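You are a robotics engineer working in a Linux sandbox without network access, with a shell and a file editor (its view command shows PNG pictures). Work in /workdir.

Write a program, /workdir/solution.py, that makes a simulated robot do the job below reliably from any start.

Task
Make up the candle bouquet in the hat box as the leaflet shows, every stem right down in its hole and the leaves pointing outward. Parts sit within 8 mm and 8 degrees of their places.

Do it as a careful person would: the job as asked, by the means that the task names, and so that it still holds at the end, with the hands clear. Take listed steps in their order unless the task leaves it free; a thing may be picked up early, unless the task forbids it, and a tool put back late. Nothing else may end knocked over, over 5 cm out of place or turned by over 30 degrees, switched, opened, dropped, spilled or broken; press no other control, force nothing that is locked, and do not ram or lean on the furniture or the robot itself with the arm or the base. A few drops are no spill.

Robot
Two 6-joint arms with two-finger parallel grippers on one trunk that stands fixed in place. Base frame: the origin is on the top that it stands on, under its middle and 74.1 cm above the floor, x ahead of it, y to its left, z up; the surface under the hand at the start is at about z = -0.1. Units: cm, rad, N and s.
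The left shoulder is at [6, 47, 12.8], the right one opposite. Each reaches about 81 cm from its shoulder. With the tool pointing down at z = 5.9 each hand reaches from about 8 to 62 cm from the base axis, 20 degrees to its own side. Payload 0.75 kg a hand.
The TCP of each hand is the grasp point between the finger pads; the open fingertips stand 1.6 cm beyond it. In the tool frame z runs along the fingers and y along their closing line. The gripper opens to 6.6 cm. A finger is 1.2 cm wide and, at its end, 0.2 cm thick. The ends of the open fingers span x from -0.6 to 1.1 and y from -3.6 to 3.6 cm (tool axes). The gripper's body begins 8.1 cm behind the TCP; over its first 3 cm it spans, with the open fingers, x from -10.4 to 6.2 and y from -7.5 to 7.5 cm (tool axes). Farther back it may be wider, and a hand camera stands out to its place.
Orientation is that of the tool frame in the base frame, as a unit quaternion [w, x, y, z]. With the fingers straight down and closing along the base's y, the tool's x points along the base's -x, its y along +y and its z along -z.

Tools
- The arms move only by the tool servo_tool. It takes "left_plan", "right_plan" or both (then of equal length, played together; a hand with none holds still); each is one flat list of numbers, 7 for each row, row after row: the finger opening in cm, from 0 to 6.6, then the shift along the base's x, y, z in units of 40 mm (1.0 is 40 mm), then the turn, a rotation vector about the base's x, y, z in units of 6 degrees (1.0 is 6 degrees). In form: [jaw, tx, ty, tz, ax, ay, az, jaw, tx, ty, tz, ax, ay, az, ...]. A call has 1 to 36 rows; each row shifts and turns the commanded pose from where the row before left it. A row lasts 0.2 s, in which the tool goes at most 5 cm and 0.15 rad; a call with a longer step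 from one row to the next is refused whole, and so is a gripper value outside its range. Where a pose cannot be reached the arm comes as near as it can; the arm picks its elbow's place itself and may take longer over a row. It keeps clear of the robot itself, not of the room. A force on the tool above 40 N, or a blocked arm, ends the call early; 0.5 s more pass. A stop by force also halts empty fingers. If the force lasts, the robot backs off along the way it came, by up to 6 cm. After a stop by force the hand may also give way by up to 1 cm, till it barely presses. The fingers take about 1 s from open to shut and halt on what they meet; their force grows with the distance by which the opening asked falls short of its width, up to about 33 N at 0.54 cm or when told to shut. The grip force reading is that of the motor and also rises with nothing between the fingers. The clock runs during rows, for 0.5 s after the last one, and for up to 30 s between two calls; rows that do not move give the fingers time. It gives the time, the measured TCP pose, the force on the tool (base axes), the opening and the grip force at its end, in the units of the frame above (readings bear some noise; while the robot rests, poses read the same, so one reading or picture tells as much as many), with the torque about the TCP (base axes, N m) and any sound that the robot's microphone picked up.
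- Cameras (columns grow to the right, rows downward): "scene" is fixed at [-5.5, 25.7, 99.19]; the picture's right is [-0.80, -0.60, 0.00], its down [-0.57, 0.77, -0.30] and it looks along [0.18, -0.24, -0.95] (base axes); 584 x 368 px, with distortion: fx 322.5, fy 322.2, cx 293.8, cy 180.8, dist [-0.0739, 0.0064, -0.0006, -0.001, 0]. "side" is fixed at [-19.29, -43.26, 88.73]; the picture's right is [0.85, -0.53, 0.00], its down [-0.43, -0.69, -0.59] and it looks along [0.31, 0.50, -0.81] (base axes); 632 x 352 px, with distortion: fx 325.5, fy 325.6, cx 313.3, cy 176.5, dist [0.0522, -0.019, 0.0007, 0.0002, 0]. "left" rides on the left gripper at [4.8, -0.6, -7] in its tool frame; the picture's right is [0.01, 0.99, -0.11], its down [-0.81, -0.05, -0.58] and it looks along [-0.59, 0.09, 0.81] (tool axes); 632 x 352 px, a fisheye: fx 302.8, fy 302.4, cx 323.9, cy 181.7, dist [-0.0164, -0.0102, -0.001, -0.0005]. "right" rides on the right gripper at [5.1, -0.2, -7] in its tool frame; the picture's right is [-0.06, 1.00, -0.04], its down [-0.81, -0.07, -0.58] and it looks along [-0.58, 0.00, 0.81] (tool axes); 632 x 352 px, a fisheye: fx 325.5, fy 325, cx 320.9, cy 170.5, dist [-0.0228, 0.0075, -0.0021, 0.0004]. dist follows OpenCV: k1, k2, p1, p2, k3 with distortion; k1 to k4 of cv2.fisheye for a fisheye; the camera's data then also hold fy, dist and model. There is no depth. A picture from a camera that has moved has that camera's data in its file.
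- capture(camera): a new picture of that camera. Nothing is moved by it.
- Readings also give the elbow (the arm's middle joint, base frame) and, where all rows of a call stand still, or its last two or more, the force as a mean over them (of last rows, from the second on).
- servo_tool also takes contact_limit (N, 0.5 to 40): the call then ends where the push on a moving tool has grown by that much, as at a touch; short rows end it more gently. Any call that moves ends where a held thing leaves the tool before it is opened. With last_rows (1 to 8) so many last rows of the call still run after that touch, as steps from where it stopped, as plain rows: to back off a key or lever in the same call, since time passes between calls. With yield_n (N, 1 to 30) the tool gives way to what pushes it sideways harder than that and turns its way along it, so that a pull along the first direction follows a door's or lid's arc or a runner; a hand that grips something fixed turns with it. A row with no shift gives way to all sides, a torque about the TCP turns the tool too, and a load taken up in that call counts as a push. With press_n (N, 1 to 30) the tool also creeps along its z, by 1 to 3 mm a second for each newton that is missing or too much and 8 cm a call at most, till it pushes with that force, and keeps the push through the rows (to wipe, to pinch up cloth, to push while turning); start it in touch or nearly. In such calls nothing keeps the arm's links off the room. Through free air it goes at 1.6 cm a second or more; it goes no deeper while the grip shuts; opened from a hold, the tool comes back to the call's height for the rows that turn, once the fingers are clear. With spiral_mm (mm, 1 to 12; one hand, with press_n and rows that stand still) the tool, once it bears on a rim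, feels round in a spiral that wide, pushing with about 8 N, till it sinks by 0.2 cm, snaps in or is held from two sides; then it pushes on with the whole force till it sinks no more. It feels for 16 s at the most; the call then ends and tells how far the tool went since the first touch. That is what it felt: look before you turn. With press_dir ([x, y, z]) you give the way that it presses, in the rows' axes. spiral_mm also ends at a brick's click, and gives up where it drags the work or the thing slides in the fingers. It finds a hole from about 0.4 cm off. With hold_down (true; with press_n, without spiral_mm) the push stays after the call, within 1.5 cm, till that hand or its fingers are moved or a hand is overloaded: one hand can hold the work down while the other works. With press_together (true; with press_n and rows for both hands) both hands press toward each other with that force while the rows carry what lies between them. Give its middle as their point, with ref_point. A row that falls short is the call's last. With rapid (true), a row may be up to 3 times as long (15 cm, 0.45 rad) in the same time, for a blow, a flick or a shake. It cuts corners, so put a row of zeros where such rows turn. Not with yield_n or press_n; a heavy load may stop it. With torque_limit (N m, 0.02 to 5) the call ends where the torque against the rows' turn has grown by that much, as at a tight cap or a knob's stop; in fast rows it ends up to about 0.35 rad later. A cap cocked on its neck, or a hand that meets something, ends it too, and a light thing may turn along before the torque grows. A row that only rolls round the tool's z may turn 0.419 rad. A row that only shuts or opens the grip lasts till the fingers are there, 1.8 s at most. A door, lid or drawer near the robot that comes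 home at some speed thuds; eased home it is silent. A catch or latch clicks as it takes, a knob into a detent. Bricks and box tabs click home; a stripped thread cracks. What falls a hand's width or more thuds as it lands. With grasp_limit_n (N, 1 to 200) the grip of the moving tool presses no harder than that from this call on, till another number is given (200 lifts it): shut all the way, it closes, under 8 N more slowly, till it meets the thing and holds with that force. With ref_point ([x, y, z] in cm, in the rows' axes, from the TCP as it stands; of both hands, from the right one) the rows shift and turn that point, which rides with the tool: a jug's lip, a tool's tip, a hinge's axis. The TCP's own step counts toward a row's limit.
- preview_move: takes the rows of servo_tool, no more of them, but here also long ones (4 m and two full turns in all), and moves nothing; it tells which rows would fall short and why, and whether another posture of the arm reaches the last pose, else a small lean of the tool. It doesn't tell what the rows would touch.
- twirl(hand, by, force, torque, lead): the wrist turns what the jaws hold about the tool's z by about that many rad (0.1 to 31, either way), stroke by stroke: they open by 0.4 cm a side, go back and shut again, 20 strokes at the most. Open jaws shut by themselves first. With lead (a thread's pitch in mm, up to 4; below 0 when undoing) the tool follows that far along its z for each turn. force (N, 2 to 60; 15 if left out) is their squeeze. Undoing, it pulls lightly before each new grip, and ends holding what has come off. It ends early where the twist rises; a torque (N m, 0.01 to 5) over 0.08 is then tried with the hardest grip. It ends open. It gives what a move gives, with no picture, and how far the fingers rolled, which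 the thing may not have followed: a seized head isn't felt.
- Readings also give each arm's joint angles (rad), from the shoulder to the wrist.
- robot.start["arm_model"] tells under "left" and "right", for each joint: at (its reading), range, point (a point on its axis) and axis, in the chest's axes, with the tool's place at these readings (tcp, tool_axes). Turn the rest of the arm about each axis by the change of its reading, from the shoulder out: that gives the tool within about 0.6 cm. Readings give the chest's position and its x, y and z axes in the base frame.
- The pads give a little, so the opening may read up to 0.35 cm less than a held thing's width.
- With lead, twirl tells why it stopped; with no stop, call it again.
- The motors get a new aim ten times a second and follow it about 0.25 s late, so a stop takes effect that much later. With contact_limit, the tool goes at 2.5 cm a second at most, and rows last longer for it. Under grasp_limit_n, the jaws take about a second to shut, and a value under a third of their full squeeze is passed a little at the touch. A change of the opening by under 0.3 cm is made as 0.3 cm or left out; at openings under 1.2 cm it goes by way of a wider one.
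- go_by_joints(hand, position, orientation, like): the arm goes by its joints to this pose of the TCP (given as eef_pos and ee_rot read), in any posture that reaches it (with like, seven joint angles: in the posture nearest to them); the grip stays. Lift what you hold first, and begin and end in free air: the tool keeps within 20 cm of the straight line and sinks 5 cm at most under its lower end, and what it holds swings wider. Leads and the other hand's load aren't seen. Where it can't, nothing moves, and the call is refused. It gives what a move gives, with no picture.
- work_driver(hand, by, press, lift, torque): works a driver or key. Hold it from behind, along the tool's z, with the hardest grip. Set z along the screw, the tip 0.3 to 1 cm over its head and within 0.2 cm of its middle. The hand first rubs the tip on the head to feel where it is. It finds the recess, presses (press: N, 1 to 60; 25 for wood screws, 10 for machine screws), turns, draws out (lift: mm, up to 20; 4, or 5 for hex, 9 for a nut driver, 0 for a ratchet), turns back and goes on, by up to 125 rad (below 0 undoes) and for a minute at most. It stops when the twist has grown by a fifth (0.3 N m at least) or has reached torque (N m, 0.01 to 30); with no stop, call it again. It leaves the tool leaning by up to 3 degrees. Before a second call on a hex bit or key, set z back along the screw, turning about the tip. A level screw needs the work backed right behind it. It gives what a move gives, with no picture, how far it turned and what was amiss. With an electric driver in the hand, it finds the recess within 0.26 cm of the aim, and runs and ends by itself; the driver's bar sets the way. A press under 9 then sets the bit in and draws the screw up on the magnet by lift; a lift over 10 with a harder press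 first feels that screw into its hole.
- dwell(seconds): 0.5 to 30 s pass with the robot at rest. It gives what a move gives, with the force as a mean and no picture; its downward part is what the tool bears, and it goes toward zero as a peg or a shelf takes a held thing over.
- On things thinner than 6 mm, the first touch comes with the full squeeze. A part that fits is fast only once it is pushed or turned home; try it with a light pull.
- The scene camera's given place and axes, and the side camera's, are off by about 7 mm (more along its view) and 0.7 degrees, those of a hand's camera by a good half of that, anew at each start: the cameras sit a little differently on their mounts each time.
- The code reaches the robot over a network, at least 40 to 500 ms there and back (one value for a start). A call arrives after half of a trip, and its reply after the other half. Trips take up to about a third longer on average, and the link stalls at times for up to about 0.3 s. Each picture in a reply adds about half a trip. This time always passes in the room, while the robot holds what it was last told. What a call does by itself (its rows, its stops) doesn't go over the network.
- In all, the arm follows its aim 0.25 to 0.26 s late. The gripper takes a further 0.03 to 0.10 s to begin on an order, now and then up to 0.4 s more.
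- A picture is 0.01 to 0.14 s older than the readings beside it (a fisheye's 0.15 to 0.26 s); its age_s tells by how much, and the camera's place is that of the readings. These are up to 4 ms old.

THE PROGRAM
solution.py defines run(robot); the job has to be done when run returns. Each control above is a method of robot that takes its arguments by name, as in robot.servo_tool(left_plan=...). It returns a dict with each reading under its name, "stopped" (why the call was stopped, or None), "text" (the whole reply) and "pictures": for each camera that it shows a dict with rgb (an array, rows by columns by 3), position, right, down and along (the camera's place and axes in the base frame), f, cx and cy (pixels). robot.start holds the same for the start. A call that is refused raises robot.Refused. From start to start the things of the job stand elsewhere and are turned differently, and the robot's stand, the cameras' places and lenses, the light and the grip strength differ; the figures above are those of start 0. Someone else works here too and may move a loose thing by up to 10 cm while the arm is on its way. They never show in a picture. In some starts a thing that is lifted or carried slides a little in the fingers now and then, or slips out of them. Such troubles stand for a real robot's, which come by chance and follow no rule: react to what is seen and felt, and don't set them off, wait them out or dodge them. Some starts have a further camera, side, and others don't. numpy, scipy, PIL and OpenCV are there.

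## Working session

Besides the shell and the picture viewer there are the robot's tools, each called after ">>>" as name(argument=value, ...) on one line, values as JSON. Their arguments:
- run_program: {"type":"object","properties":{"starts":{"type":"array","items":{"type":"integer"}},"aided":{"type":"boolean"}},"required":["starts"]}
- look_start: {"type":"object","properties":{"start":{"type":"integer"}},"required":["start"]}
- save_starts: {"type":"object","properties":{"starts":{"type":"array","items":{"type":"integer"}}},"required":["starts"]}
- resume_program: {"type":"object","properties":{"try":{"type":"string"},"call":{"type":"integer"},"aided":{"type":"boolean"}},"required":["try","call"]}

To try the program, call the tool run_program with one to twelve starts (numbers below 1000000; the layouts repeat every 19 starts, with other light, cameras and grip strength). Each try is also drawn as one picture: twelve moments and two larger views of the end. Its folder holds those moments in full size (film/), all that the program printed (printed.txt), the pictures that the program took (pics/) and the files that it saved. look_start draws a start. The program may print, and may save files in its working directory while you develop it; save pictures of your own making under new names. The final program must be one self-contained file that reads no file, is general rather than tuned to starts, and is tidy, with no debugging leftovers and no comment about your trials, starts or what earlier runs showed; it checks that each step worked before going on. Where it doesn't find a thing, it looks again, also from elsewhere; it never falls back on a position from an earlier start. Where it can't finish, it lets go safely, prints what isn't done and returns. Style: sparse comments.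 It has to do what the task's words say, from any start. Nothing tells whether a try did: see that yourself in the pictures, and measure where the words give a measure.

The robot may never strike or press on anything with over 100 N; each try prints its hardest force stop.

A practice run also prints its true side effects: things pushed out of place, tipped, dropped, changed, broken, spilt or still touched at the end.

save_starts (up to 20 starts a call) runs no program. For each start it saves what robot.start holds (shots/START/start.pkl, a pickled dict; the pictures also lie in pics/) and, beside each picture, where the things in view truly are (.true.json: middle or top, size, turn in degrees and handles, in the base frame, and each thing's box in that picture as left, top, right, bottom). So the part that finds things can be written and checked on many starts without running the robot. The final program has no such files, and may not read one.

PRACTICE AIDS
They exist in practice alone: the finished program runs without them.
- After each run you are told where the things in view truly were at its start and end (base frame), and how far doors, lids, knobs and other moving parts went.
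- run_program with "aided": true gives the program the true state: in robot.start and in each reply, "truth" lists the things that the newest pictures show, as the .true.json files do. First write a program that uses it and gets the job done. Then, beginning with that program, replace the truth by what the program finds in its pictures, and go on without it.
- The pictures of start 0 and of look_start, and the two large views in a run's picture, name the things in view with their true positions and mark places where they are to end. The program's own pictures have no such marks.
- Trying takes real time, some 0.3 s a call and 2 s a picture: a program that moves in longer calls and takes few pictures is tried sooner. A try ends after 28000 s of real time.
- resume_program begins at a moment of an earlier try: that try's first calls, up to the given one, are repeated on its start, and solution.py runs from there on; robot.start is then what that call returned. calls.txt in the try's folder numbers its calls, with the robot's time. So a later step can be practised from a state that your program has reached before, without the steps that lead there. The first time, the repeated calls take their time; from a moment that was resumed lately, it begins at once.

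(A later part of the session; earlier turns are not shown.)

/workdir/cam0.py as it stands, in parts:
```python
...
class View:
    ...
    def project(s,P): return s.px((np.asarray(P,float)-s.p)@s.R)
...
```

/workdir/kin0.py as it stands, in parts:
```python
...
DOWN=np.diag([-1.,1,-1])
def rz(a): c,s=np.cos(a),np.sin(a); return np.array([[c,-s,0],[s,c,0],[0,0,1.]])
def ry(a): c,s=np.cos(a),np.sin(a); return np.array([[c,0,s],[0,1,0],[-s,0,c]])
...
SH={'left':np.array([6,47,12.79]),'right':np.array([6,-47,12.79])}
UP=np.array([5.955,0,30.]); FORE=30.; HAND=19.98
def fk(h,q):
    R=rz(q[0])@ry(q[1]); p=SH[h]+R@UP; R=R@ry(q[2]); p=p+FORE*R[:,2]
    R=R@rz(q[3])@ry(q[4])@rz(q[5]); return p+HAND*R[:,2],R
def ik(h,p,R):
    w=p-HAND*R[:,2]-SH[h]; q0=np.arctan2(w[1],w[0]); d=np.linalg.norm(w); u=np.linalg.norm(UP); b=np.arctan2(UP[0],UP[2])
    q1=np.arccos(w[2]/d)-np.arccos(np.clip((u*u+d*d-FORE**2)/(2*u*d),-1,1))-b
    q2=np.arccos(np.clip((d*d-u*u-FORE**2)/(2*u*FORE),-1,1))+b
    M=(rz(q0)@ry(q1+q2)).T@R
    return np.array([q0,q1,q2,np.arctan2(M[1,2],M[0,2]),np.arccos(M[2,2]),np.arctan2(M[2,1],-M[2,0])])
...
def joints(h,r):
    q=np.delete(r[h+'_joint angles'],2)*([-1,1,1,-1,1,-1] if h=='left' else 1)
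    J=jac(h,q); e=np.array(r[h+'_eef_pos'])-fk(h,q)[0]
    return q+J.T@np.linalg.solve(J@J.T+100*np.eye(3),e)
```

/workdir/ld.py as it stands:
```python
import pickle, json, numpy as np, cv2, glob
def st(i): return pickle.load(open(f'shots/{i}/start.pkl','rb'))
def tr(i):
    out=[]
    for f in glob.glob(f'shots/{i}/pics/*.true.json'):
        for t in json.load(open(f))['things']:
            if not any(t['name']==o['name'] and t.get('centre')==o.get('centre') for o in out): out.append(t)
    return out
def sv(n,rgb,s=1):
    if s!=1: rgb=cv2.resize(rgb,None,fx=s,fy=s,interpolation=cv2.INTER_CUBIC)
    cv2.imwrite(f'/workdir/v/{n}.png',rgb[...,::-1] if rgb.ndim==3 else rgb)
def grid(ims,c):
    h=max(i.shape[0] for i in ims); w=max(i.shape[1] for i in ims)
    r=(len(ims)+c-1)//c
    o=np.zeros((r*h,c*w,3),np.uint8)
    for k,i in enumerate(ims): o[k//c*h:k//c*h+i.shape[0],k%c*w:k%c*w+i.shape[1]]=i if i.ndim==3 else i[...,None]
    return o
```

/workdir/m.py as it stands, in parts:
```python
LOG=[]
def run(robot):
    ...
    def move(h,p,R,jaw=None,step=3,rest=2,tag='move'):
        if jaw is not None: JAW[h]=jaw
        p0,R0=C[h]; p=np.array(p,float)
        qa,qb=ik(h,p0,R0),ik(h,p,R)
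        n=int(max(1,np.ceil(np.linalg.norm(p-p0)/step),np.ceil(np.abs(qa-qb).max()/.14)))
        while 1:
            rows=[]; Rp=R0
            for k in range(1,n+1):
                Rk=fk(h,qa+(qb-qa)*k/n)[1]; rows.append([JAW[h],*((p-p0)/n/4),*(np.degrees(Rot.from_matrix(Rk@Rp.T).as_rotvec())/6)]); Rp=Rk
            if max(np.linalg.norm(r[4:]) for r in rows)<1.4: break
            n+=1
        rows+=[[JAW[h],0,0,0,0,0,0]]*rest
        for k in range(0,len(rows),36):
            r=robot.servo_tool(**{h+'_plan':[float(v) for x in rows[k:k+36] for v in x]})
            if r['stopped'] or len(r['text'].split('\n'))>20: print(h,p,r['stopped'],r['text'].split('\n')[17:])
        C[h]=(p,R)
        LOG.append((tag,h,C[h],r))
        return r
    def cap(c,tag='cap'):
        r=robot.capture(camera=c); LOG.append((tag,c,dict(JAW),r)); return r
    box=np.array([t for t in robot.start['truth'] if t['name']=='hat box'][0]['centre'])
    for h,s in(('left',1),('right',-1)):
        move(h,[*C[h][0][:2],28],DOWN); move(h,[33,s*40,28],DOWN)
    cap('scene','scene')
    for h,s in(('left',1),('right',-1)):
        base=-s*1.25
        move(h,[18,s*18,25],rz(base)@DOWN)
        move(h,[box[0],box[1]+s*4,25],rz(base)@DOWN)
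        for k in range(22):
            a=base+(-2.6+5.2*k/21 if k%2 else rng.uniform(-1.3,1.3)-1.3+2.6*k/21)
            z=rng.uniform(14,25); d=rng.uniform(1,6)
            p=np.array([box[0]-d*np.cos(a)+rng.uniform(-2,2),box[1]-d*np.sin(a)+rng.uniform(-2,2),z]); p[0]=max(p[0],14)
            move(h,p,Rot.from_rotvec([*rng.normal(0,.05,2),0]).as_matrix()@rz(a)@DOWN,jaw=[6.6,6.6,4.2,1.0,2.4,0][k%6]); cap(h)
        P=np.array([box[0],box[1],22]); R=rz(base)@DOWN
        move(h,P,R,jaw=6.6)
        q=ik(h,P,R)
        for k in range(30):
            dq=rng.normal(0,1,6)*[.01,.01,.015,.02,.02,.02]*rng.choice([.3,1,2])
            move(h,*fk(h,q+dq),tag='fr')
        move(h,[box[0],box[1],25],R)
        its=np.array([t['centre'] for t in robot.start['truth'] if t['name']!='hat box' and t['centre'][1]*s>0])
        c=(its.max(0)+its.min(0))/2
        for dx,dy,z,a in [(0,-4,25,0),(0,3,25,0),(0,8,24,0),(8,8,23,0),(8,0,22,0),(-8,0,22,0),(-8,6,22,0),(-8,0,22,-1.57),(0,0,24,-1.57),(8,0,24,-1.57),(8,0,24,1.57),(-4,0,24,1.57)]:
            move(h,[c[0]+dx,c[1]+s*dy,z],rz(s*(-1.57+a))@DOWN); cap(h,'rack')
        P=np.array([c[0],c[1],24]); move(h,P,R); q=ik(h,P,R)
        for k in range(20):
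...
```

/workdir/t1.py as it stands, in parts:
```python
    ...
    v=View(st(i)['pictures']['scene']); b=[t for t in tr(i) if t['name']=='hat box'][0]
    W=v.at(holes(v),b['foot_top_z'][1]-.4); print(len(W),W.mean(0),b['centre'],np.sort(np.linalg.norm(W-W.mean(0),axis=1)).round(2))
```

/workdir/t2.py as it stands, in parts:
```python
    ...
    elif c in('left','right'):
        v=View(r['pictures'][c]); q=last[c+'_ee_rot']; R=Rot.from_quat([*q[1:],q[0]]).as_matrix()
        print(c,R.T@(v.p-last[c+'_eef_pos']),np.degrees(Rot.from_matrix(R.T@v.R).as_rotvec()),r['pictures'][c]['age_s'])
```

```bash
cd /workdir; cat > t3.py <<'E'
from ld import *; from kin0 import *
np.set_printoptions(suppress=True,precision=3,linewidth=200)
for i in (0,1,9):
    L=pickle.load(open(f'runs/004_start{i}/log.pkl','rb'))
    seen=set()
    for k,(tag,h,C,r) in enumerate(L):
        if tag in('move','fr'):
            new=set(r)-seen; seen|=new
            if r['stopped'] or (new and k>0 and len(new)<5): print(i,k,h,C[0],ik(h,*C),joints(h,r),r[h+'_eef_pos'],r['stopped'],{n:r[n] for n in new},r[h+'_contact_force'])
E
python3 t3.py
```

```text
0 2 right [ 32.97 -12.98  28.  ] [0.9   0.301 0.989 0.    1.851 0.9  ] [0.9   0.309 0.97  0.003 1.875 0.899] [32.86, -13.06, 28.24] None {"right joints allow a turn about the tool's z of": [2.094, -3.84]} [-5.8, -6.9, -5.3]
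0 133 right [18.996  2.928 24.876] [ 1.318  0.831  0.196 -0.006  2.181  2.417] [1.318 0.802 0.279 0.01  2.12  2.297] [18.58, 2.42, 23.57] None {'right hand out of reach, approached as far as the arm can': 'row 7 (row 7: joint 5 at its end (1 is at the shoulder); short by 0.5 cm and 0.035 rad)'} [1.0, 1.7, 0.3]
0 211 right [ 11.95 -34.8   24.  ] [ 1.117 -0.746  2.145  0.     1.742 -0.453] [ 1.25  -0.572  2.057  0.002  1.716 -0.459] [11.46, -30.39, 23.88] stopped in row 2 (right hand): the arm was blocked (upper arm on something outside); the commanded pose is now the measured one {'stops so far': 1, 'stopped in row 2 (right hand)': 'the arm was blocked (upper arm on something outside); the commanded pose is now the measured one', 'the right upper arm leant on something, up to 27 N': ''} [-0.5, -1.5, -1.7]
0 213 right [ 19.95 -34.8   23.  ] [ 0.719 -0.578  2.089  0.     1.631 -0.851] [ 0.906 -0.452  2.007 -0.007  1.641 -0.798] [19.18, -30.43, 22.92] None {'the right upper arm leant on something, up to 5 N': ''} [-3.3, -2.7, -2.4]
1 2 right [ 39.57 -46.98  28.  ] [ 0.001 -0.066  1.474  0.     1.734  0.001] [ 0.001 -0.066  1.468 -0.     1.745 -0.003] [39.43, -46.96, 28.19] None {"right joints allow a turn about the tool's z of": [2.967, -2.967]} [-5.3, -0.3, -4.2]
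1 139 right [17.718  4.23  23.04 ] [1.328 0.859 0.196 0.057 2.121 1.837] [1.349 0.854 0.255 0.028 2.068 1.874] [17.08, 4.49, 21.43] None {'right hand out of reach, approached as far as the arm can': 'row 4 (row 4: the arm is stretched; short by 0.4 cm and 0.017 rad)'} [-0.2, 0.4, 1.2]
1 209 right [ 12.5 -30.2  25. ] [ 1.202 -0.589  2.028  0.     1.703 -0.368] [ 1.262 -0.532  2.081  0.035  1.595 -0.061] [11.38, -27.87, 22.35] stopped in row 4 (right hand): the arm was blocked (upper arm on something outside); the commanded pose is now the measured one {'stops so far': 1, 'the right upper arm leant on something, up to 68 N': '', 'stopped in row 4 (right hand)': 'the arm was blocked (upper arm on something outside); the commanded pose is now the measured one', 'hardest press of base, trunk or arm so far': '66 N'} [-0.7, -1.8, -2.4]
1 211 right [ 12.5 -35.2  24. ] [ 1.067 -0.75   2.147  0.     1.744 -0.503] [ 1.248 -0.532  2.129  0.033  1.604 -0.096] [11.3, -29.05, 20.94] stopped in row 3 (right hand): the arm was blocked; the commanded pose is now the measured one {'the right upper arm leant on something, up to 41 N': '', 'stopped in row 3 (right hand)': 'the arm was blocked; the commanded pose is now the measured one'} [-0.5, -1.3, -1.2]
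9 2 right [ 33.22 -12.37  28.  ] [0.905 0.33  0.946 0.    1.866 0.905] [ 0.905  0.33   0.933 -0.002  1.884  0.901] [33.1, -12.55, 28.36] None {"right joints allow a turn about the tool's z of": [2.094, -3.84]} [-5.0, -5.9, -4.5]
9 9 left [18.55  -7.257 22.566] [-1.34   0.875  0.196 -0.01   2.009  2.258] [-1.333  0.846  0.278 -0.016  2.013  1.899] [18.31, -5.12, 21.22] None {'left hand out of reach, approached as far as the arm can': 'row 5 (row 5: the arm is stretched; short by 0.9 cm and 0.122 rad)'} [-0.1, 0.7, 1.1]
9 211 right [ 10.65 -33.85  24.  ] [ 1.231 -0.733  2.139  0.     1.735 -0.339] [ 1.298 -0.616  2.052  0.008  1.721 -0.269] [10.42, -30.63, 24.78] stopped in row 3 (right hand): the arm was blocked (upper arm on something outside); the commanded pose is now the measured one {'stops so far': 1, 'stopped in row 3 (right hand)': 'the arm was blocked (upper arm on something outside); the commanded pose is now the measured one', 'hardest press of base, trunk or arm so far': '59 N', 'the right upper arm leant on something, up to 67 N': ''} [-0.2, -1.3, -1.8]
9 213 right [ 18.65 -33.85  23.  ] [ 0.805 -0.588  2.095  0.     1.635 -0.765] [ 0.93  -0.501  2.016  0.003  1.649 -0.642] [18.08, -30.67, 23.66] None {'the right upper arm leant on something, up to 20 N': ''} [-2.1, -1.8, -2.5]
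```

View /workdir/runs/004_start1/film.png

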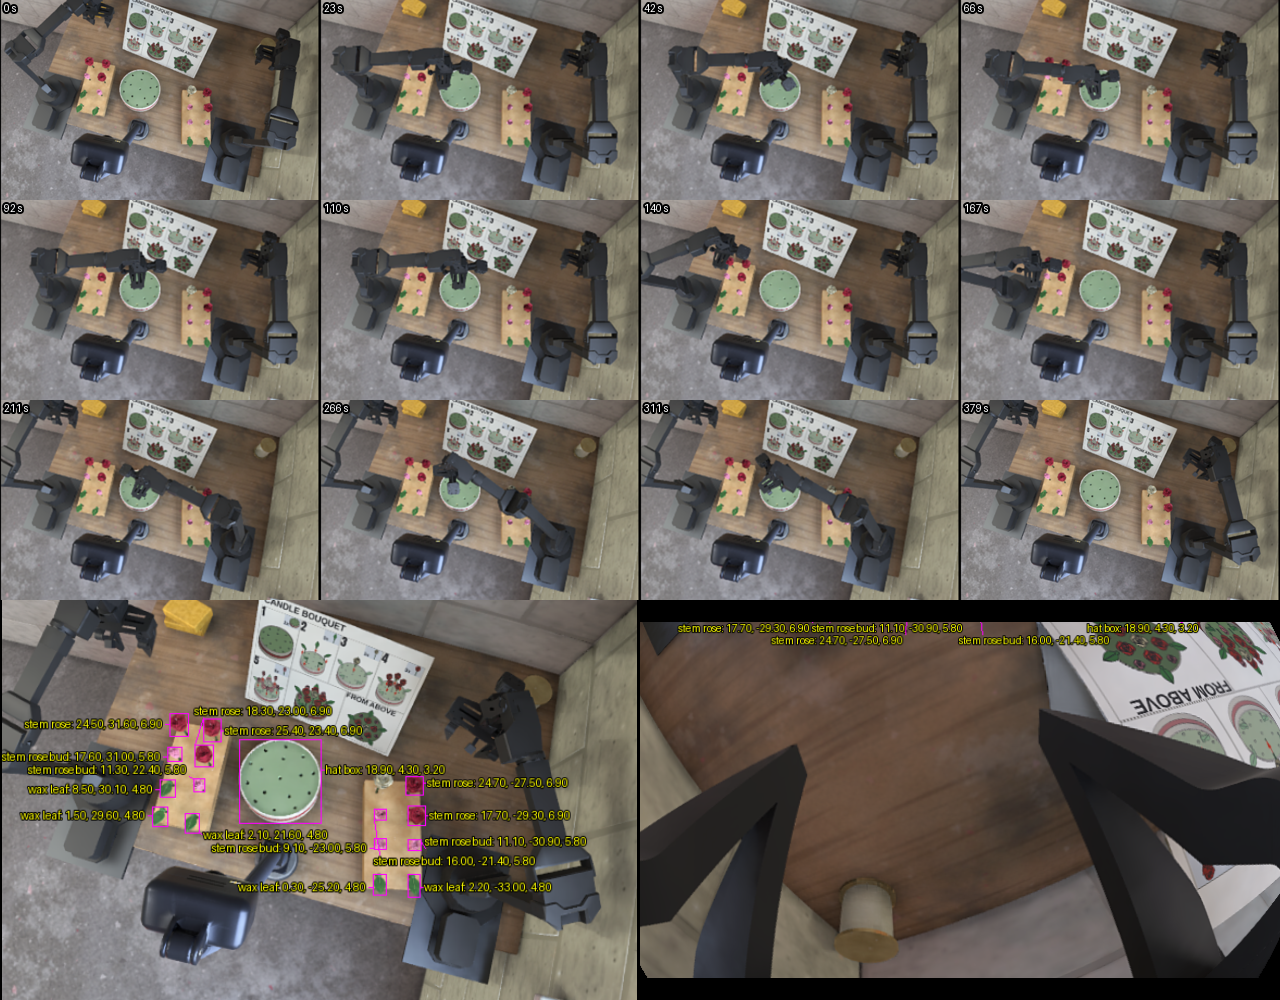

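```bash
cd /workdir; cat > t4.py <<'E'
from ld import *; from cam0 import *
ims=[]
for i in range(19):
    v=View(st(i)['pictures']['scene']); T=tr(i); z=[t for t in T if t['name']=='hat box'][0]['foot_top_z'][0]
    X,Y=np.meshgrid(np.arange(62,-22,-.4),np.arange(62,-78,-.4),indexing='ij')
    uv=v.project(np.stack([X,Y,0*X+z],-1)).astype(np.float32)
    im=cv2.remap(v.rgb,uv[...,0],uv[...,1],cv2.INTER_LINEAR)
    for y in (-60,-65,-70): cv2.line(im,(int((62-y)/.4),0),(int((62-y)/.4),210),(255,255,0) if y==-65 else (0,255,255),1)
    cv2.putText(im,str(i),(2,15),0,.5,(255,255,0),1)
    ims.append(im)
    out=[]
    for s in (1,-1):
      for n in ('wax leaf','stem rosebud','stem rose'):
        out.append(round(min(np.hypot(t['centre'][0]+(2 if n=='wax leaf' else 0)-6,t['centre'][1]-47*s) for t in T if t['name']==n),1))
    print(i,[float(o) for o in out])
sv('a',grid(ims,4),1.2)
E
python3 t4.py
```

```text
0 [21.7, 25.0, 28.9, 17.8, 16.9, 18.7]
1 [17.5, 19.8, 24.1, 14.1, 16.9, 21.2]
2 [20.6, 22.6, 26.5, 16.4, 19.1, 23.4]
3 [18.7, 18.3, 20.9, 16.4, 15.7, 18.0]
4 [20.4, 28.3, 33.6, 15.6, 14.1, 16.2]
5 [20.5, 20.4, 23.5, 15.6, 19.7, 24.6]
6 [17.8, 25.7, 31.1, 19.1, 18.9, 21.2]
7 [19.4, 19.2, 21.4, 16.3, 18.2, 21.8]
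8 [19.2, 22.1, 26.2, 18.3, 15.8, 16.4]
9 [21.1, 23.6, 27.6, 18.2, 17.4, 19.4]
10 [21.6, 23.3, 27.2, 15.0, 17.1, 21.4]
11 [17.9, 19.8, 23.5, 15.6, 18.4, 22.7]
12 [17.3, 17.3, 20.1, 17.4, 17.0, 19.1]
13 [19.4, 22.0, 26.3, 18.5, 19.2, 22.4]
14 [19.4, 21.6, 25.5, 20.4, 21.6, 24.9]
15 [16.5, 16.8, 20.2, 18.5, 21.1, 25.3]
16 [20.5, 25.8, 30.6, 21.7, 19.9, 20.9]
17 [17.9, 23.4, 28.3, 17.9, 16.5, 18.1]
18 [23.3, 24.8, 28.1, 16.3, 16.5, 19.4]
```

View /workdir/v/a.png

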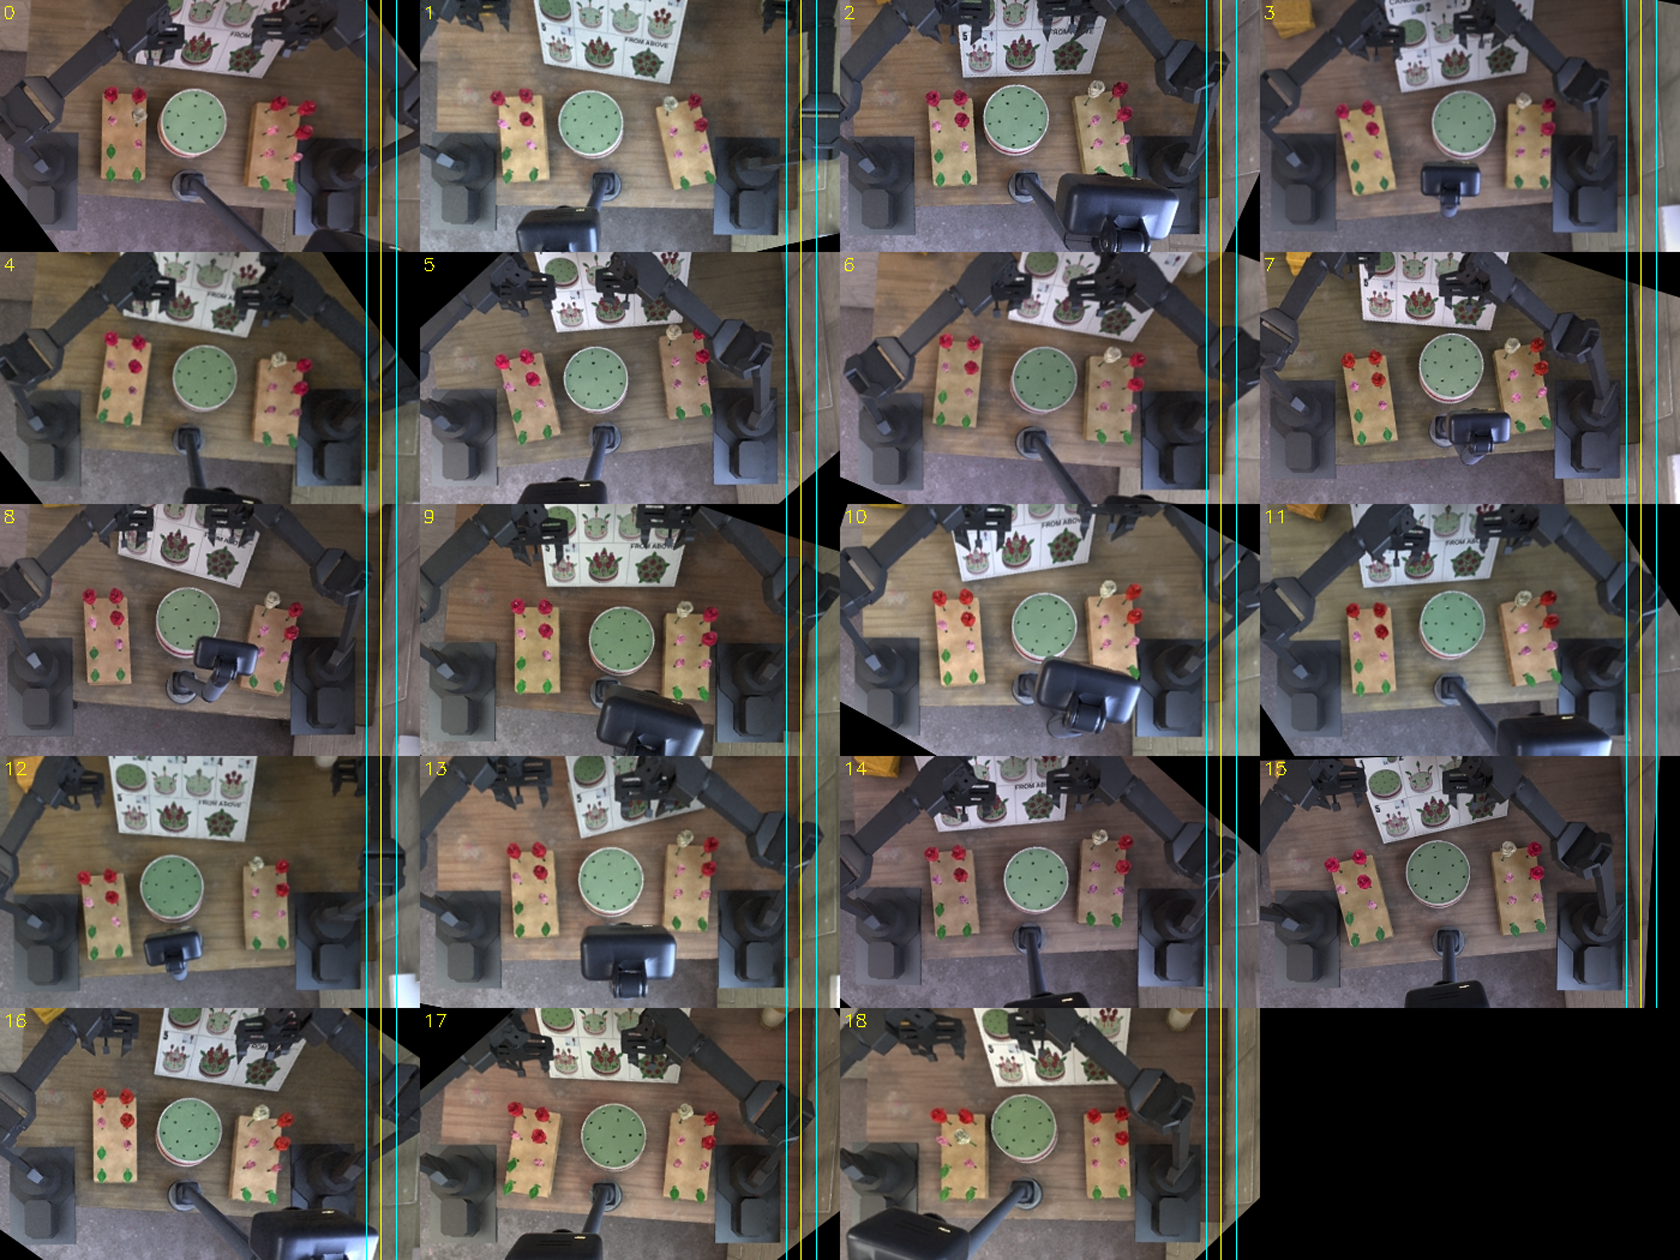

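```bash
cd /workdir; cat > t5.py <<'E'
from ld import *; from kin0 import *; from cam0 import *
np.set_printoptions(suppress=True,precision=2,linewidth=200)
for i in range(19):
    s=st(i); o=[]
    for h in SH:
        v=View(s['pictures'][h]); m=s['arm_model'][h]; R=np.array(m['tool_axes']).T; p=np.array(m['tcp'])+s['chest position']
        t=R.T@(v.p-p); r=R.T@v.ray([316,0]); o+=[t,round(np.degrees(np.arctan2(-r[0],r[2])),1)]
    print(i,*o)
W=300;H=200
im=np.full((6*H,6*W,3),255,np.uint8)
row=0
for i in (0,1,9):
    L=pickle.load(open(f'runs/004_start{i}/log.pkl','rb'))
    for h0 in SH:
        last=None
        for k,(tag,h,C,r) in enumerate(L):
            if tag in('move','fr') and h==h0:
                if r['stopped'] : break
                q=joints(h,r); c=ik(h,*C)
                if last is not None:
                    for j in range(6):
                        x=np.clip((q-last)[j]/.05,-1,1); y=(c-q)[j]/.04
                        if abs(y)<1: cv2.circle(im,(int(j*W+W/2+x*W*.48),int(row*H+H/2-y*H/2)),2,(255,0,0) if tag=='move' else (0,0,255) if abs(C[0][1])<15 else (0,160,0),-1)
                last=q
        cv2.line(im,(0,row*H+H//2),(6*W,row*H+H//2),(180,180,180)); cv2.line(im,(0,row*H),(6*W,row*H),(0,0,0)); row+=1
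for j in range(6): cv2.line(im,(j*W,0),(j*W,6*H),(0,0,0))
sv('a',im)
E
python3 t5.py
```

```text
0 [ 4.79 -0.61 -7.06] 1.1 [ 5.18 -0.3  -7.01] 5.5
1 [ 5.25  0.06 -7.29] 6.5 [ 4.69  0.61 -6.81] 6.2
2 [ 4.9  -0.38 -7.36] 0.9 [ 4.83  0.69 -7.3 ] 3.7
3 [ 4.52  0.07 -7.03] -0.4 [ 5.64  0.34 -7.09] -2.9
4 [ 5.16  0.18 -6.98] -1.4 [ 4.81  0.26 -6.89] -3.2
5 [ 4.84  0.28 -7.33] 0.4 [ 5.1  -0.29 -7.18] 6.8
6 [ 5.55  0.01 -7.32] 7.0 [ 5.17  0.77 -6.77] 6.7
7 [ 5.62 -0.2  -7.28] 3.7 [ 4.89  0.49 -7.32] 3.9
8 [ 4.42 -0.03 -6.88] -3.4 [ 5.02 -0.16 -6.75] 2.8
9 [ 5.31 -0.75 -6.93] 6.1 [ 4.81 -0.31 -6.73] 0.4
10 [ 5.2  -0.04 -6.88] 1.1 [ 5.41  0.14 -7.25] -3.1
11 [ 5.21 -0.3  -7.08] 6.7 [ 5.59  0.39 -7.11] 1.5
12 [ 4.6  -0.11 -7.14] 4.6 [ 4.62 -0.46 -6.85] 4.1
13 [ 5.4  -0.02 -7.03] -0.3 [ 5.08  0.46 -6.83] 7.1
14 [ 5.31 -0.94 -7.2 ] 7.4 [ 4.8  -0.27 -6.84] -0.0
15 [ 5.31  0.08 -7.13] 2.6 [ 5.03  0.26 -6.63] 5.1
16 [ 4.68 -0.81 -6.95] 2.2 [ 4.66 -0.25 -6.82] 3.6
17 [ 4.68 -0.41 -7.08] 9.6 [ 4.82  0.24 -7.28] 6.6
18 [ 5.49 -0.79 -7.19] 4.5 [ 5.51 -0.14 -7.31] 3.1
```

View /workdir/v/a.png

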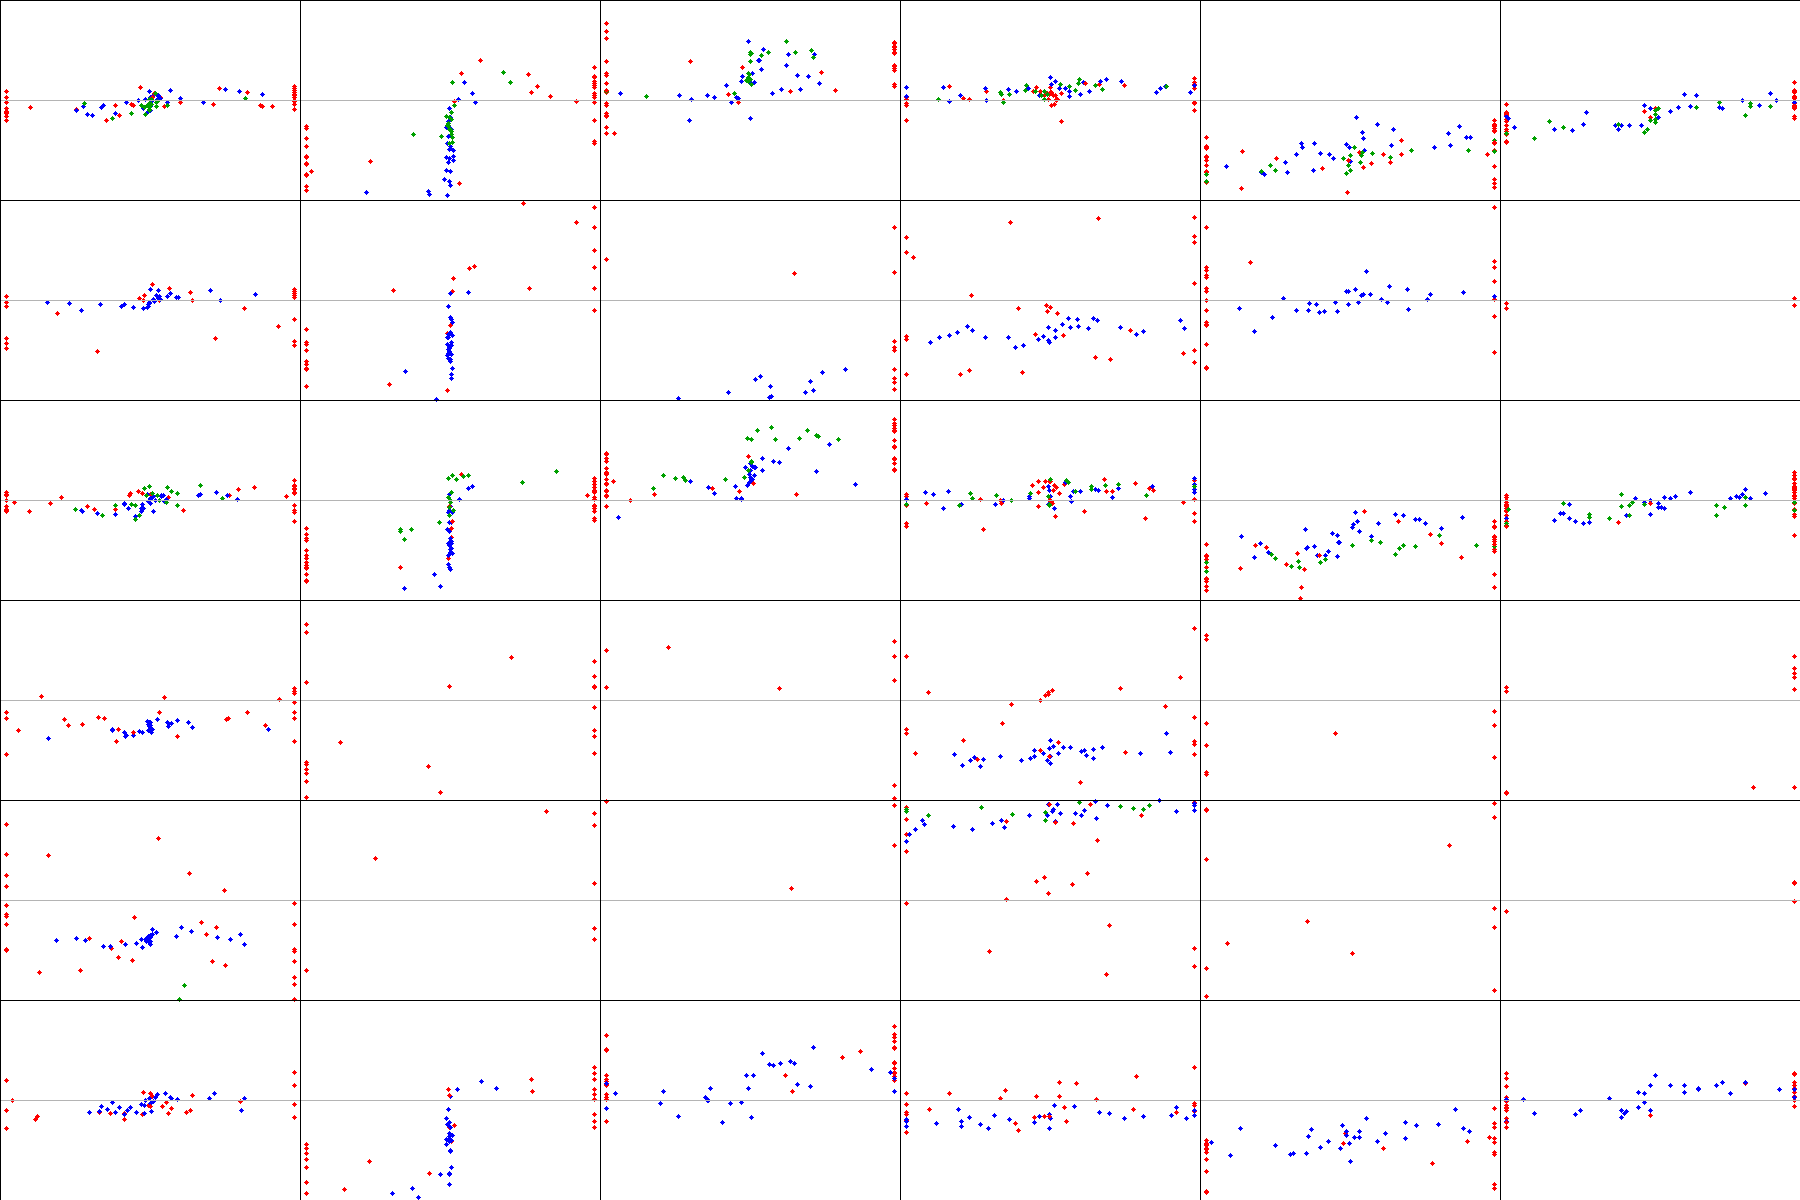

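```bash
cd /workdir; python3 - <<'E'
s=open('m.py').read()
head=s[:s.index("    box=np.array")]
head=head.replace("            if r['stopped'] or len(r['text'].split('\\n'))>20: print(h,p,r['stopped'],r['text'].split('\\n')[17:])\n","")
open('mhead.py','w').write(head)
open('m2.py','w').write(head+'''
    for h,s in(('left',1),('right',-1)):
        move(h,[*C[h][0][:2],28],DOWN); move(h,[33,s*40,28],DOWN)
    for h,P in(('left',[19,1,19]),('right',[12,-22,21])):
        s=1 if h=='left' else -1
        R=rz(-s*1.25)@DOWN; P=np.array(P,float)
        move(h,[18,s*18,25],R); move(h,P+[0,0,4],R); move(h,P,R)
        q=ik(h,P,R)
        for k in [*range(0,10),*range(10,-10,-1),*range(-10,10)]:
            move(h,*fk(h,q+k*np.array([.0015,.0045,-.003,.002,.002,.002])),tag='fr',rest=0)
        r=move(h,*C[h],tag='fr',rest=8)
        move(h,P+[0,0,4],R)
        for k in [*range(8,-4,-1),*range(-4,9)]:
            move(h,P+[0,0,k*.5],R,tag='z',rest=0)
        move(h,[18,s*18,25],R); move(h,[33,s*40,28],DOWN)
    pickle.dump(LOG,open('log.pkl','wb'))
''')
E
cat kin0.py m2.py > solution.py
cat > t6.py <<'E'
from ld import *; from cam0 import *; from kin0 import *
from scipy import ndimage as ni
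from scipy.optimize import least_squares
np.set_printoptions(suppress=True,precision=2,linewidth=200)
def holes(v):
    im=cv2.GaussianBlur(v.rgb.astype(np.float32),(0,0),0.7)
    r,g,b=im[...,0],im[...,1],im[...,2]
    m=(g>1.1*r)&(g>1.04*b)&(g>70)&(b>0.6*g)
    lab,n=ni.label(m); k=np.argmax(np.bincount(lab.ravel())[1:])+1
    m=ni.binary_erosion(ni.binary_fill_holes(lab==k),iterations=2)
    bg=cv2.medianBlur(v.rgb[...,1].copy(),31).astype(np.float32)
    d=(1-g/(bg+1))*m
    lab,n=ni.label(d>0.25); out=[]
    for k in range(1,n+1):
        w=d*(lab==k)
        if w.max()<.35: continue
        w=np.clip(w-0.5*w.max(),0,0.15); out.append(ni.center_of_mass(w)[::-1])
    return np.array(out)
def pat(b,r1=5.2,r2=8.3,r3=8.1):
    P=[[0,0]]
    for r,o in((r1,0),(r2,0),(r3,36)):
        for k in range(5): a=b[3]+np.radians(o+72*k); P.append([r*np.cos(a),r*np.sin(a)])
    return np.c_[np.array(P)+b[:2],np.full(16,b[2])]
D={}
for i in (0,1,9):
    L=pickle.load(open(f'runs/004_start{i}/log.pkl','rb')); s=st(i)
    t=[t for t in tr(i) if t['name']=='hat box'][0]; b=np.array([*t['centre'][:2],t['foot_top_z'][1]-.8,np.radians(t['yaw']+90)])
    for h in SH:
        v=View(s['pictures'][h]); m=s['arm_model'][h]; R=Rot.from_matrix(np.array(m['tool_axes']).T).as_matrix(); p=np.array(m['tcp'])+s['chest position']
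        mt,mR=R.T@(v.p-p),R.T@v.R
        obs=[]
        for tag,c,C,r in L:
            if tag=='move': last=r
            if tag!='cap' or c!=h: continue
            v=View(r['pictures'][c]); hh=holes(v)
            if len(hh)<6: continue
            W=v.at(hh,b[2]); P=pat(b); best=None
            for w in W:
                for p in P:
                    tt=p-w
                    if np.linalg.norm(tt)>4: continue
                    DD=np.linalg.norm((W+tt)[:,None]-P,axis=2); sc=np.minimum(DD.min(1),1.2).sum()
                    if best is None or sc<best[0]: best=(sc,DD.argmin(1),DD.min(1)<1.5)
            R=v.R@mR.T; q=ik(h,v.p-R@mt,R)
            obs.append((v,q,hh[best[2]],best[1][best[2]],joints(h,last)))
        D[i,h]=(b,mt,mR,obs)
pickle.dump(D,open('cal.pkl','wb'))
E
python3 t6.py
cat > t7.py <<'E'
exec(open('t6.py').read().split('D={}')[0])
D=pickle.load(open('cal.pkl','rb'))
def lever(q):
    e=(ry(q[1])@UP)[0]; f=30*np.sin(q[1]+q[2]); t=10*np.sin(q[1]+q[2]+q[4])
    return (1.3*e+f+.5*t)/30,(f+.5*t)/30,t/10
for (i,h),(b,mt,mR,obs) in D.items():
    def pose(x,q):
        l=lever(q); qq=q+np.r_[x[:5],0]+np.array([0,x[11]*l[0],x[12]*l[1],0,x[13]*l[2],0]); p,R=fk(h,qq)
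        return p+R@(mt+x[5:8]),R@Rot.from_rotvec(x[8:11]).as_matrix()@mR
    sig=np.array([.04]*5+[.4]*3+[.01]*3+[.02]*3+[.05,.05,.5,.01]+[.03])
    def res(x):
        P=pat(b+x[14:18],*(np.array([5.2,8.3,8.1])*(1+x[18]))); o=[x/sig]
        for v,q,hh,idx,q2 in obs:
            p,R=pose(x,q); o.append((v.px((P[idx]-p)@R)-hh).ravel())
        return np.concatenate(o)
    s=least_squares(res,np.zeros(19),loss='soft_l1',f_scale=2); x=s.x
    print(i,h,len(obs),'rms',np.median(np.abs(s.fun[19:])).round(2)*1.5,'off',np.degrees(x[:5]),'mt',x[5:8],np.degrees(x[8:11]),'sag',np.degrees(x[11:14]),'box',x[14:17],np.degrees(x[17]).round(2),x[18].round(4))
    E=[]
    P=pat(b+x[14:18],*(np.array([5.2,8.3,8.1])*(1+x[18])))
    for v,q,hh,idx,q2 in obs:
        p,R=pose(x,q)
        e=least_squares(lambda e:(v.px((P[idx]-p-e[:3])@Rot.from_rotvec(e[3:]).as_matrix()@R)-hh).ravel(),np.zeros(6),loss='soft_l1',f_scale=.5)
        E.append([*e.x[:3],*np.degrees(e.x[3:]),np.median(np.abs(e.fun))*1.5,*np.degrees(q-q2)])
    print('     per view',np.median(np.abs(E),0)*1.5)
E
python3 t7.py
```

```text
0 left 22 rms 0.34500000000000003 off [ 0.03 -1.    1.13 -3.11 -1.67] mt [ 0.03 -0.33 -0.03] [ 0.11 -0.38  0.57] sag [ 0.21 -1.12  0.02] box [ 0.04 -0.38  0.53] -1.16 -0.0024
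     per view [0.13 0.08 0.07 0.27 0.34 0.06 0.28 0.02 0.04 0.06 0.05 0.05 0.08]
0 right 22 rms 0.375 off [-0.46  1.64 -0.1   0.01  1.07] mt [ 0.05 -0.06 -0.8 ] [ 0.01 -0.13 -0.33] sag [-0.67 -0.13 -0.48] box [-0.01 -0.01 -0.04] -0.85 -0.0028
     per view [0.14 0.09 0.06 0.25 0.27 0.09 0.27 0.04 0.06 0.14 0.07 0.09 0.1 ]
1 left 22 rms 0.36 off [ 1.13 -1.35  0.68 -2.55  0.66] mt [ 0.14 -0.09 -0.12] [-0.08 -0.1   0.17] sag [ 0.6  -0.39  0.04] box [ 0.01 -0.05  0.24] 0.68 -0.0041
     per view [0.11 0.12 0.06 0.29 0.29 0.11 0.35 0.04 0.08 0.09 0.09 0.14 0.05]
1 right 22 rms 0.48 off [ 0.71 -1.02 -1.54  0.29 -2.06] mt [-0.65  0.33  0.22] [0.25 0.04 3.32] sag [ 0.28  1.76 -1.25] box [0.02 0.04 0.59] 1.17 -0.0031
     per view [0.08 0.04 0.07 0.15 0.31 0.14 0.28 0.06 0.06 0.16 0.16 0.15 0.04]
9 left 22 rms 0.39 off [ 1.55 -0.48 -0.1  -4.26  0.2 ] mt [-0.29  0.06  0.07] [-0.1  -0.28 -0.25] sag [ 0.06  0.31 -0.32] box [ 0.02 -0.13  0.07] -0.22 -0.0006
     per view [0.13 0.16 0.09 0.42 0.43 0.12 0.39 0.04 0.13 0.2  0.05 0.14 0.06]
9 right 22 rms 0.39 off [ 0.7  -0.4   0.41 -0.22 -1.14] mt [-0.1   0.13 -0.21] [ 0.08 -0.46  1.27] sag [ 0.04 -0.8  -0.34] box [0.  0.  0.2] 0.09 -0.0024
     per view [0.25 0.12 0.09 0.31 0.73 0.12 0.27 0.04 0.06 0.1  0.1  0.11 0.05]
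```

>>> run_program(starts=[3])

```text
start 3: the program ran to its end; ended at 169 s after 168 calls; force stops 0; side effects: none; picture: runs/005_start3/film.png
truly, at the start (base frame, cm): hat box middle [18.5, -6.0, 3.1], turned -89.0 degrees; wax leaf middle [-2.7, 27.0, 4.7], turned -169.0 degrees; wax leaf middle [-1.2, 19.1, 4.7], turned -169.0 degrees; wax leaf middle [4.1, 28.3, 4.7], turned -169.0 degrees; wax leaf middle [-0.5, -23.3, 4.7], turned 179.0 degrees; wax leaf middle [-0.6, -31.3, 4.7], turned 179.0 degrees; stem rosebud middle [7.6, 20.9, 5.7], turned 101.0 degrees; stem rosebud middle [13.1, 30.1, 5.7], turned 154.0 degrees; stem rosebud middle [8.6, -23.6, 5.7], turned 159.0 degrees; stem rosebud middle [8.6, -31.5, 5.7], turned -112.0 degrees; stem rosebud middle [15.6, -23.7, 5.7], turned -53.0 degrees; stem rose middle [14.7, 22.3, 6.8], turned 89.0 degrees; stem rose middle [20.0, 31.5, 6.8], turned 174.0 degrees; stem rose middle [21.3, 23.6, 6.8], turned -170.0 degrees; stem rose middle [15.4, -31.6, 6.8], turned -112.0 degrees; stem rose middle [22.4, -31.8, 6.8], turned -59.0 degrees
truly, at the end (base frame, cm): hat box middle [18.5, -6.0, 3.1], turned -89.0 degrees; wax leaf middle [-2.7, 27.0, 4.7], turned -169.0 degrees; wax leaf middle [-1.2, 19.1, 4.7], turned -169.0 degrees; wax leaf middle [4.1, 28.3, 4.7], turned -169.0 degrees; wax leaf middle [-0.5, -23.3, 4.7], turned 179.0 degrees; wax leaf middle [-0.6, -31.3, 4.7], turned 179.0 degrees; stem rosebud middle [7.6, 20.9, 5.7], turned 101.0 degrees; stem rosebud middle [13.1, 30.1, 5.7], turned 154.0 degrees; stem rosebud middle [8.6, -23.6, 5.7], turned 159.0 degrees; stem rosebud middle [8.6, -31.5, 5.7], turned -112.0 degrees; stem rosebud middle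 [15.6, -23.7, 5.7], turned -53.0 degrees; stem rose middle [14.7, 22.3, 6.8], turned 89.0 degrees; stem rose middle [20.0, 31.5, 6.8], turned 174.0 degrees; stem rose middle [21.3, 23.6, 6.8], turned -170.0 degrees; stem rose middle [15.4, -31.6, 6.8], turned -112.0 degrees; stem rose middle [22.4, -31.8, 6.8], turned -59.0 degrees
```

```bash
cd /workdir; cat > t8.py <<'E'
from ld import *; from kin0 import *
np.set_printoptions(suppress=True,precision=1,linewidth=200)
L=pickle.load(open('runs/005_start3/log.pkl','rb'))
W=300;H=300
im=np.full((2*H,6*W,3),255,np.uint8)
for row,h0 in enumerate(SH):
    A=np.array([(ik(h,*C),joints(h,r)) for tag,h,C,r in L if tag=='fr' and h==h0]); A-=A[0,0]
    for j in range(6):
        sc=np.abs(A[:,0,j]).max()*1.6
        pts=np.c_[j*W+W/2+A[:,0,j]/sc*W/2,row*H+H/2-(A[:,1,j]-A[:,1,j].mean())/sc*H/2].astype(int)
        cv2.polylines(im,[pts],False,(0,0,255))
        for p in pts: cv2.circle(im,tuple(map(int,p)),2,(255,0,0),-1)
        cv2.putText(im,'j%d +-%.3f mean %.3f'%(j,sc,A[:,1,j].mean()),(j*W+5,row*H+15),0,.5,(0,0,0))
    for tag,h,C,r in L:
        if tag=='z' and h==h0 and C[0][2]%1==0: print(h[0],C[0][2],(r[h+'_eef_pos']-C[0])*10,(ik(h,*C)-joints(h,r))*1e3,np.array(r[h+'_contact_force']))
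sv('a',im)
E
python3 t8.py
```

```text
l 23.0 [ 1.4  0.9 -7.5] [ -3.3 -16.7   1.5   0.  -11.8  -7.4] [-0.8  3.5 -4.6]
l 22.0 [ 1.1 -0.4 -6.1] [ -3.2 -25.1  19.9   3.1 -23.2  -5.4] [ 2.2 -6.1  2.1]
l 21.0 [  1.1  -0.7 -10.3] [ -3.1 -31.   15.1   3.1 -19.9  -5.4] [ 3.  -6.9  2. ]
l 20.0 [  1.   -0.7 -12.2] [ -2.9 -34.8  14.7   3.2 -19.9  -5.4] [ 1.9 -8.5  1.7]
l 19.0 [  1.   -0.1 -12.8] [ -3.2 -34.1  11.6   3.1 -18.9  -5.4] [ 3.4 -8.8  1.3]
l 18.0 [  1.    0.  -12.3] [ -3.3 -33.6  12.5   3.  -18.8  -5.4] [ 2.4 -8.8  2.1]
l 17.0 [  0.8   0.8 -11.8] [ -3.3 -31.7  11.1   3.  -20.3  -5.4] [ 2.2 -7.7  1.2]
l 18.0 [  0.4   1.6 -17.2] [ -3.  -32.3  -6.1   3.1  -8.1  -5.4] [ 0.3 -0.3 -3.1]
l 19.0 [  0.5   1.2 -15.3] [ -3.  -31.   -1.9   3.1 -11.7  -5.4] [-0.3  1.9 -2.9]
l 20.0 [  0.8   0.8 -13.1] [ -3.3 -28.    0.8   3.  -12.7  -5.4] [-0.2  1.  -2.1]
l 21.0 [  0.8   1.  -12.2] [ -3.4 -23.5  -3.4   3.   -9.7  -5.4] [-0.3  2.5 -3.2]
l 22.0 [ 0.8  0.7 -8.6] [ -3.3 -18.   -0.1   3.  -10.3  -5.4] [-1.2  3.9 -3.2]
l 23.0 [ 0.7  1.3 -3.5] [ -3.4  -9.1   2.8   3.  -11.9  -5.4] [-2.1  5.5 -3.6]
r 25.0 [-1.7  0.   1.5] [  0.4 -16.9  19.3  -8.9 -30.   -1.7] [-0.3  0.6 -3.4]
r 24.0 [-1.4  1.8  4.9] [  0.1 -17.2  31.1  -9.1 -32.3  -1.7] [1.2 4.1 2.6]
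r 23.0 [-1.4  1.6  5.3] [  0.2 -16.7  31.8  -9.  -34.2  -1.7] [0.4 5.1 2.8]
r 22.0 [-1.6  0.9  5.3] [  0.2 -13.3  29.   -9.1 -34.2  -1.7] [0.  4.3 3.3]
r 21.0 [-1.5  0.8  5.9] [  0.4 -11.5  29.5  -8.9 -35.   -0.7] [0.4 4.2 2.4]
r 20.0 [-1.8  0.   5.5] [  0.2  -8.2  25.4  -9.  -34.2  -0.7] [0.8 4.3 1.9]
r 19.0 [-1.9 -0.5  6.7] [  0.2  -4.1  26.   -9.  -37.   -0.7] [0.8 4.4 1.7]
r 20.0 [-2.1 -1.8  0.8] [  0.5  -7.6   8.9  -8.8 -24.3  -0.7] [ 0.  -0.8 -3.2]
r 21.0 [-2.2 -2.1 -0.6] [  0.4 -10.6   6.7  -8.9 -24.6  -0.7] [-0.6  0.5 -3.7]
r 22.0 [-2.2 -1.9 -0.3] [  0.3 -10.9   8.   -8.9 -25.4  -0.7] [-0.2  0.3 -3.8]
r 23.0 [-1.8 -0.8  0.4] [  0.6 -12.1  11.6  -8.7 -24.   -0.7] [-0.4 -0.7 -3.7]
r 24.0 [-1.8 -0.4  2.1] [  0.4 -11.4  16.6  -8.9 -26.4  -0.7] [-1.5 -0.8 -3.6]
r 25.0 [-1.8 -0.3  2.6] [  0.4  -9.9  17.1  -8.9 -25.2  -0.7] [ 0.1 -0.7 -3.6]
```

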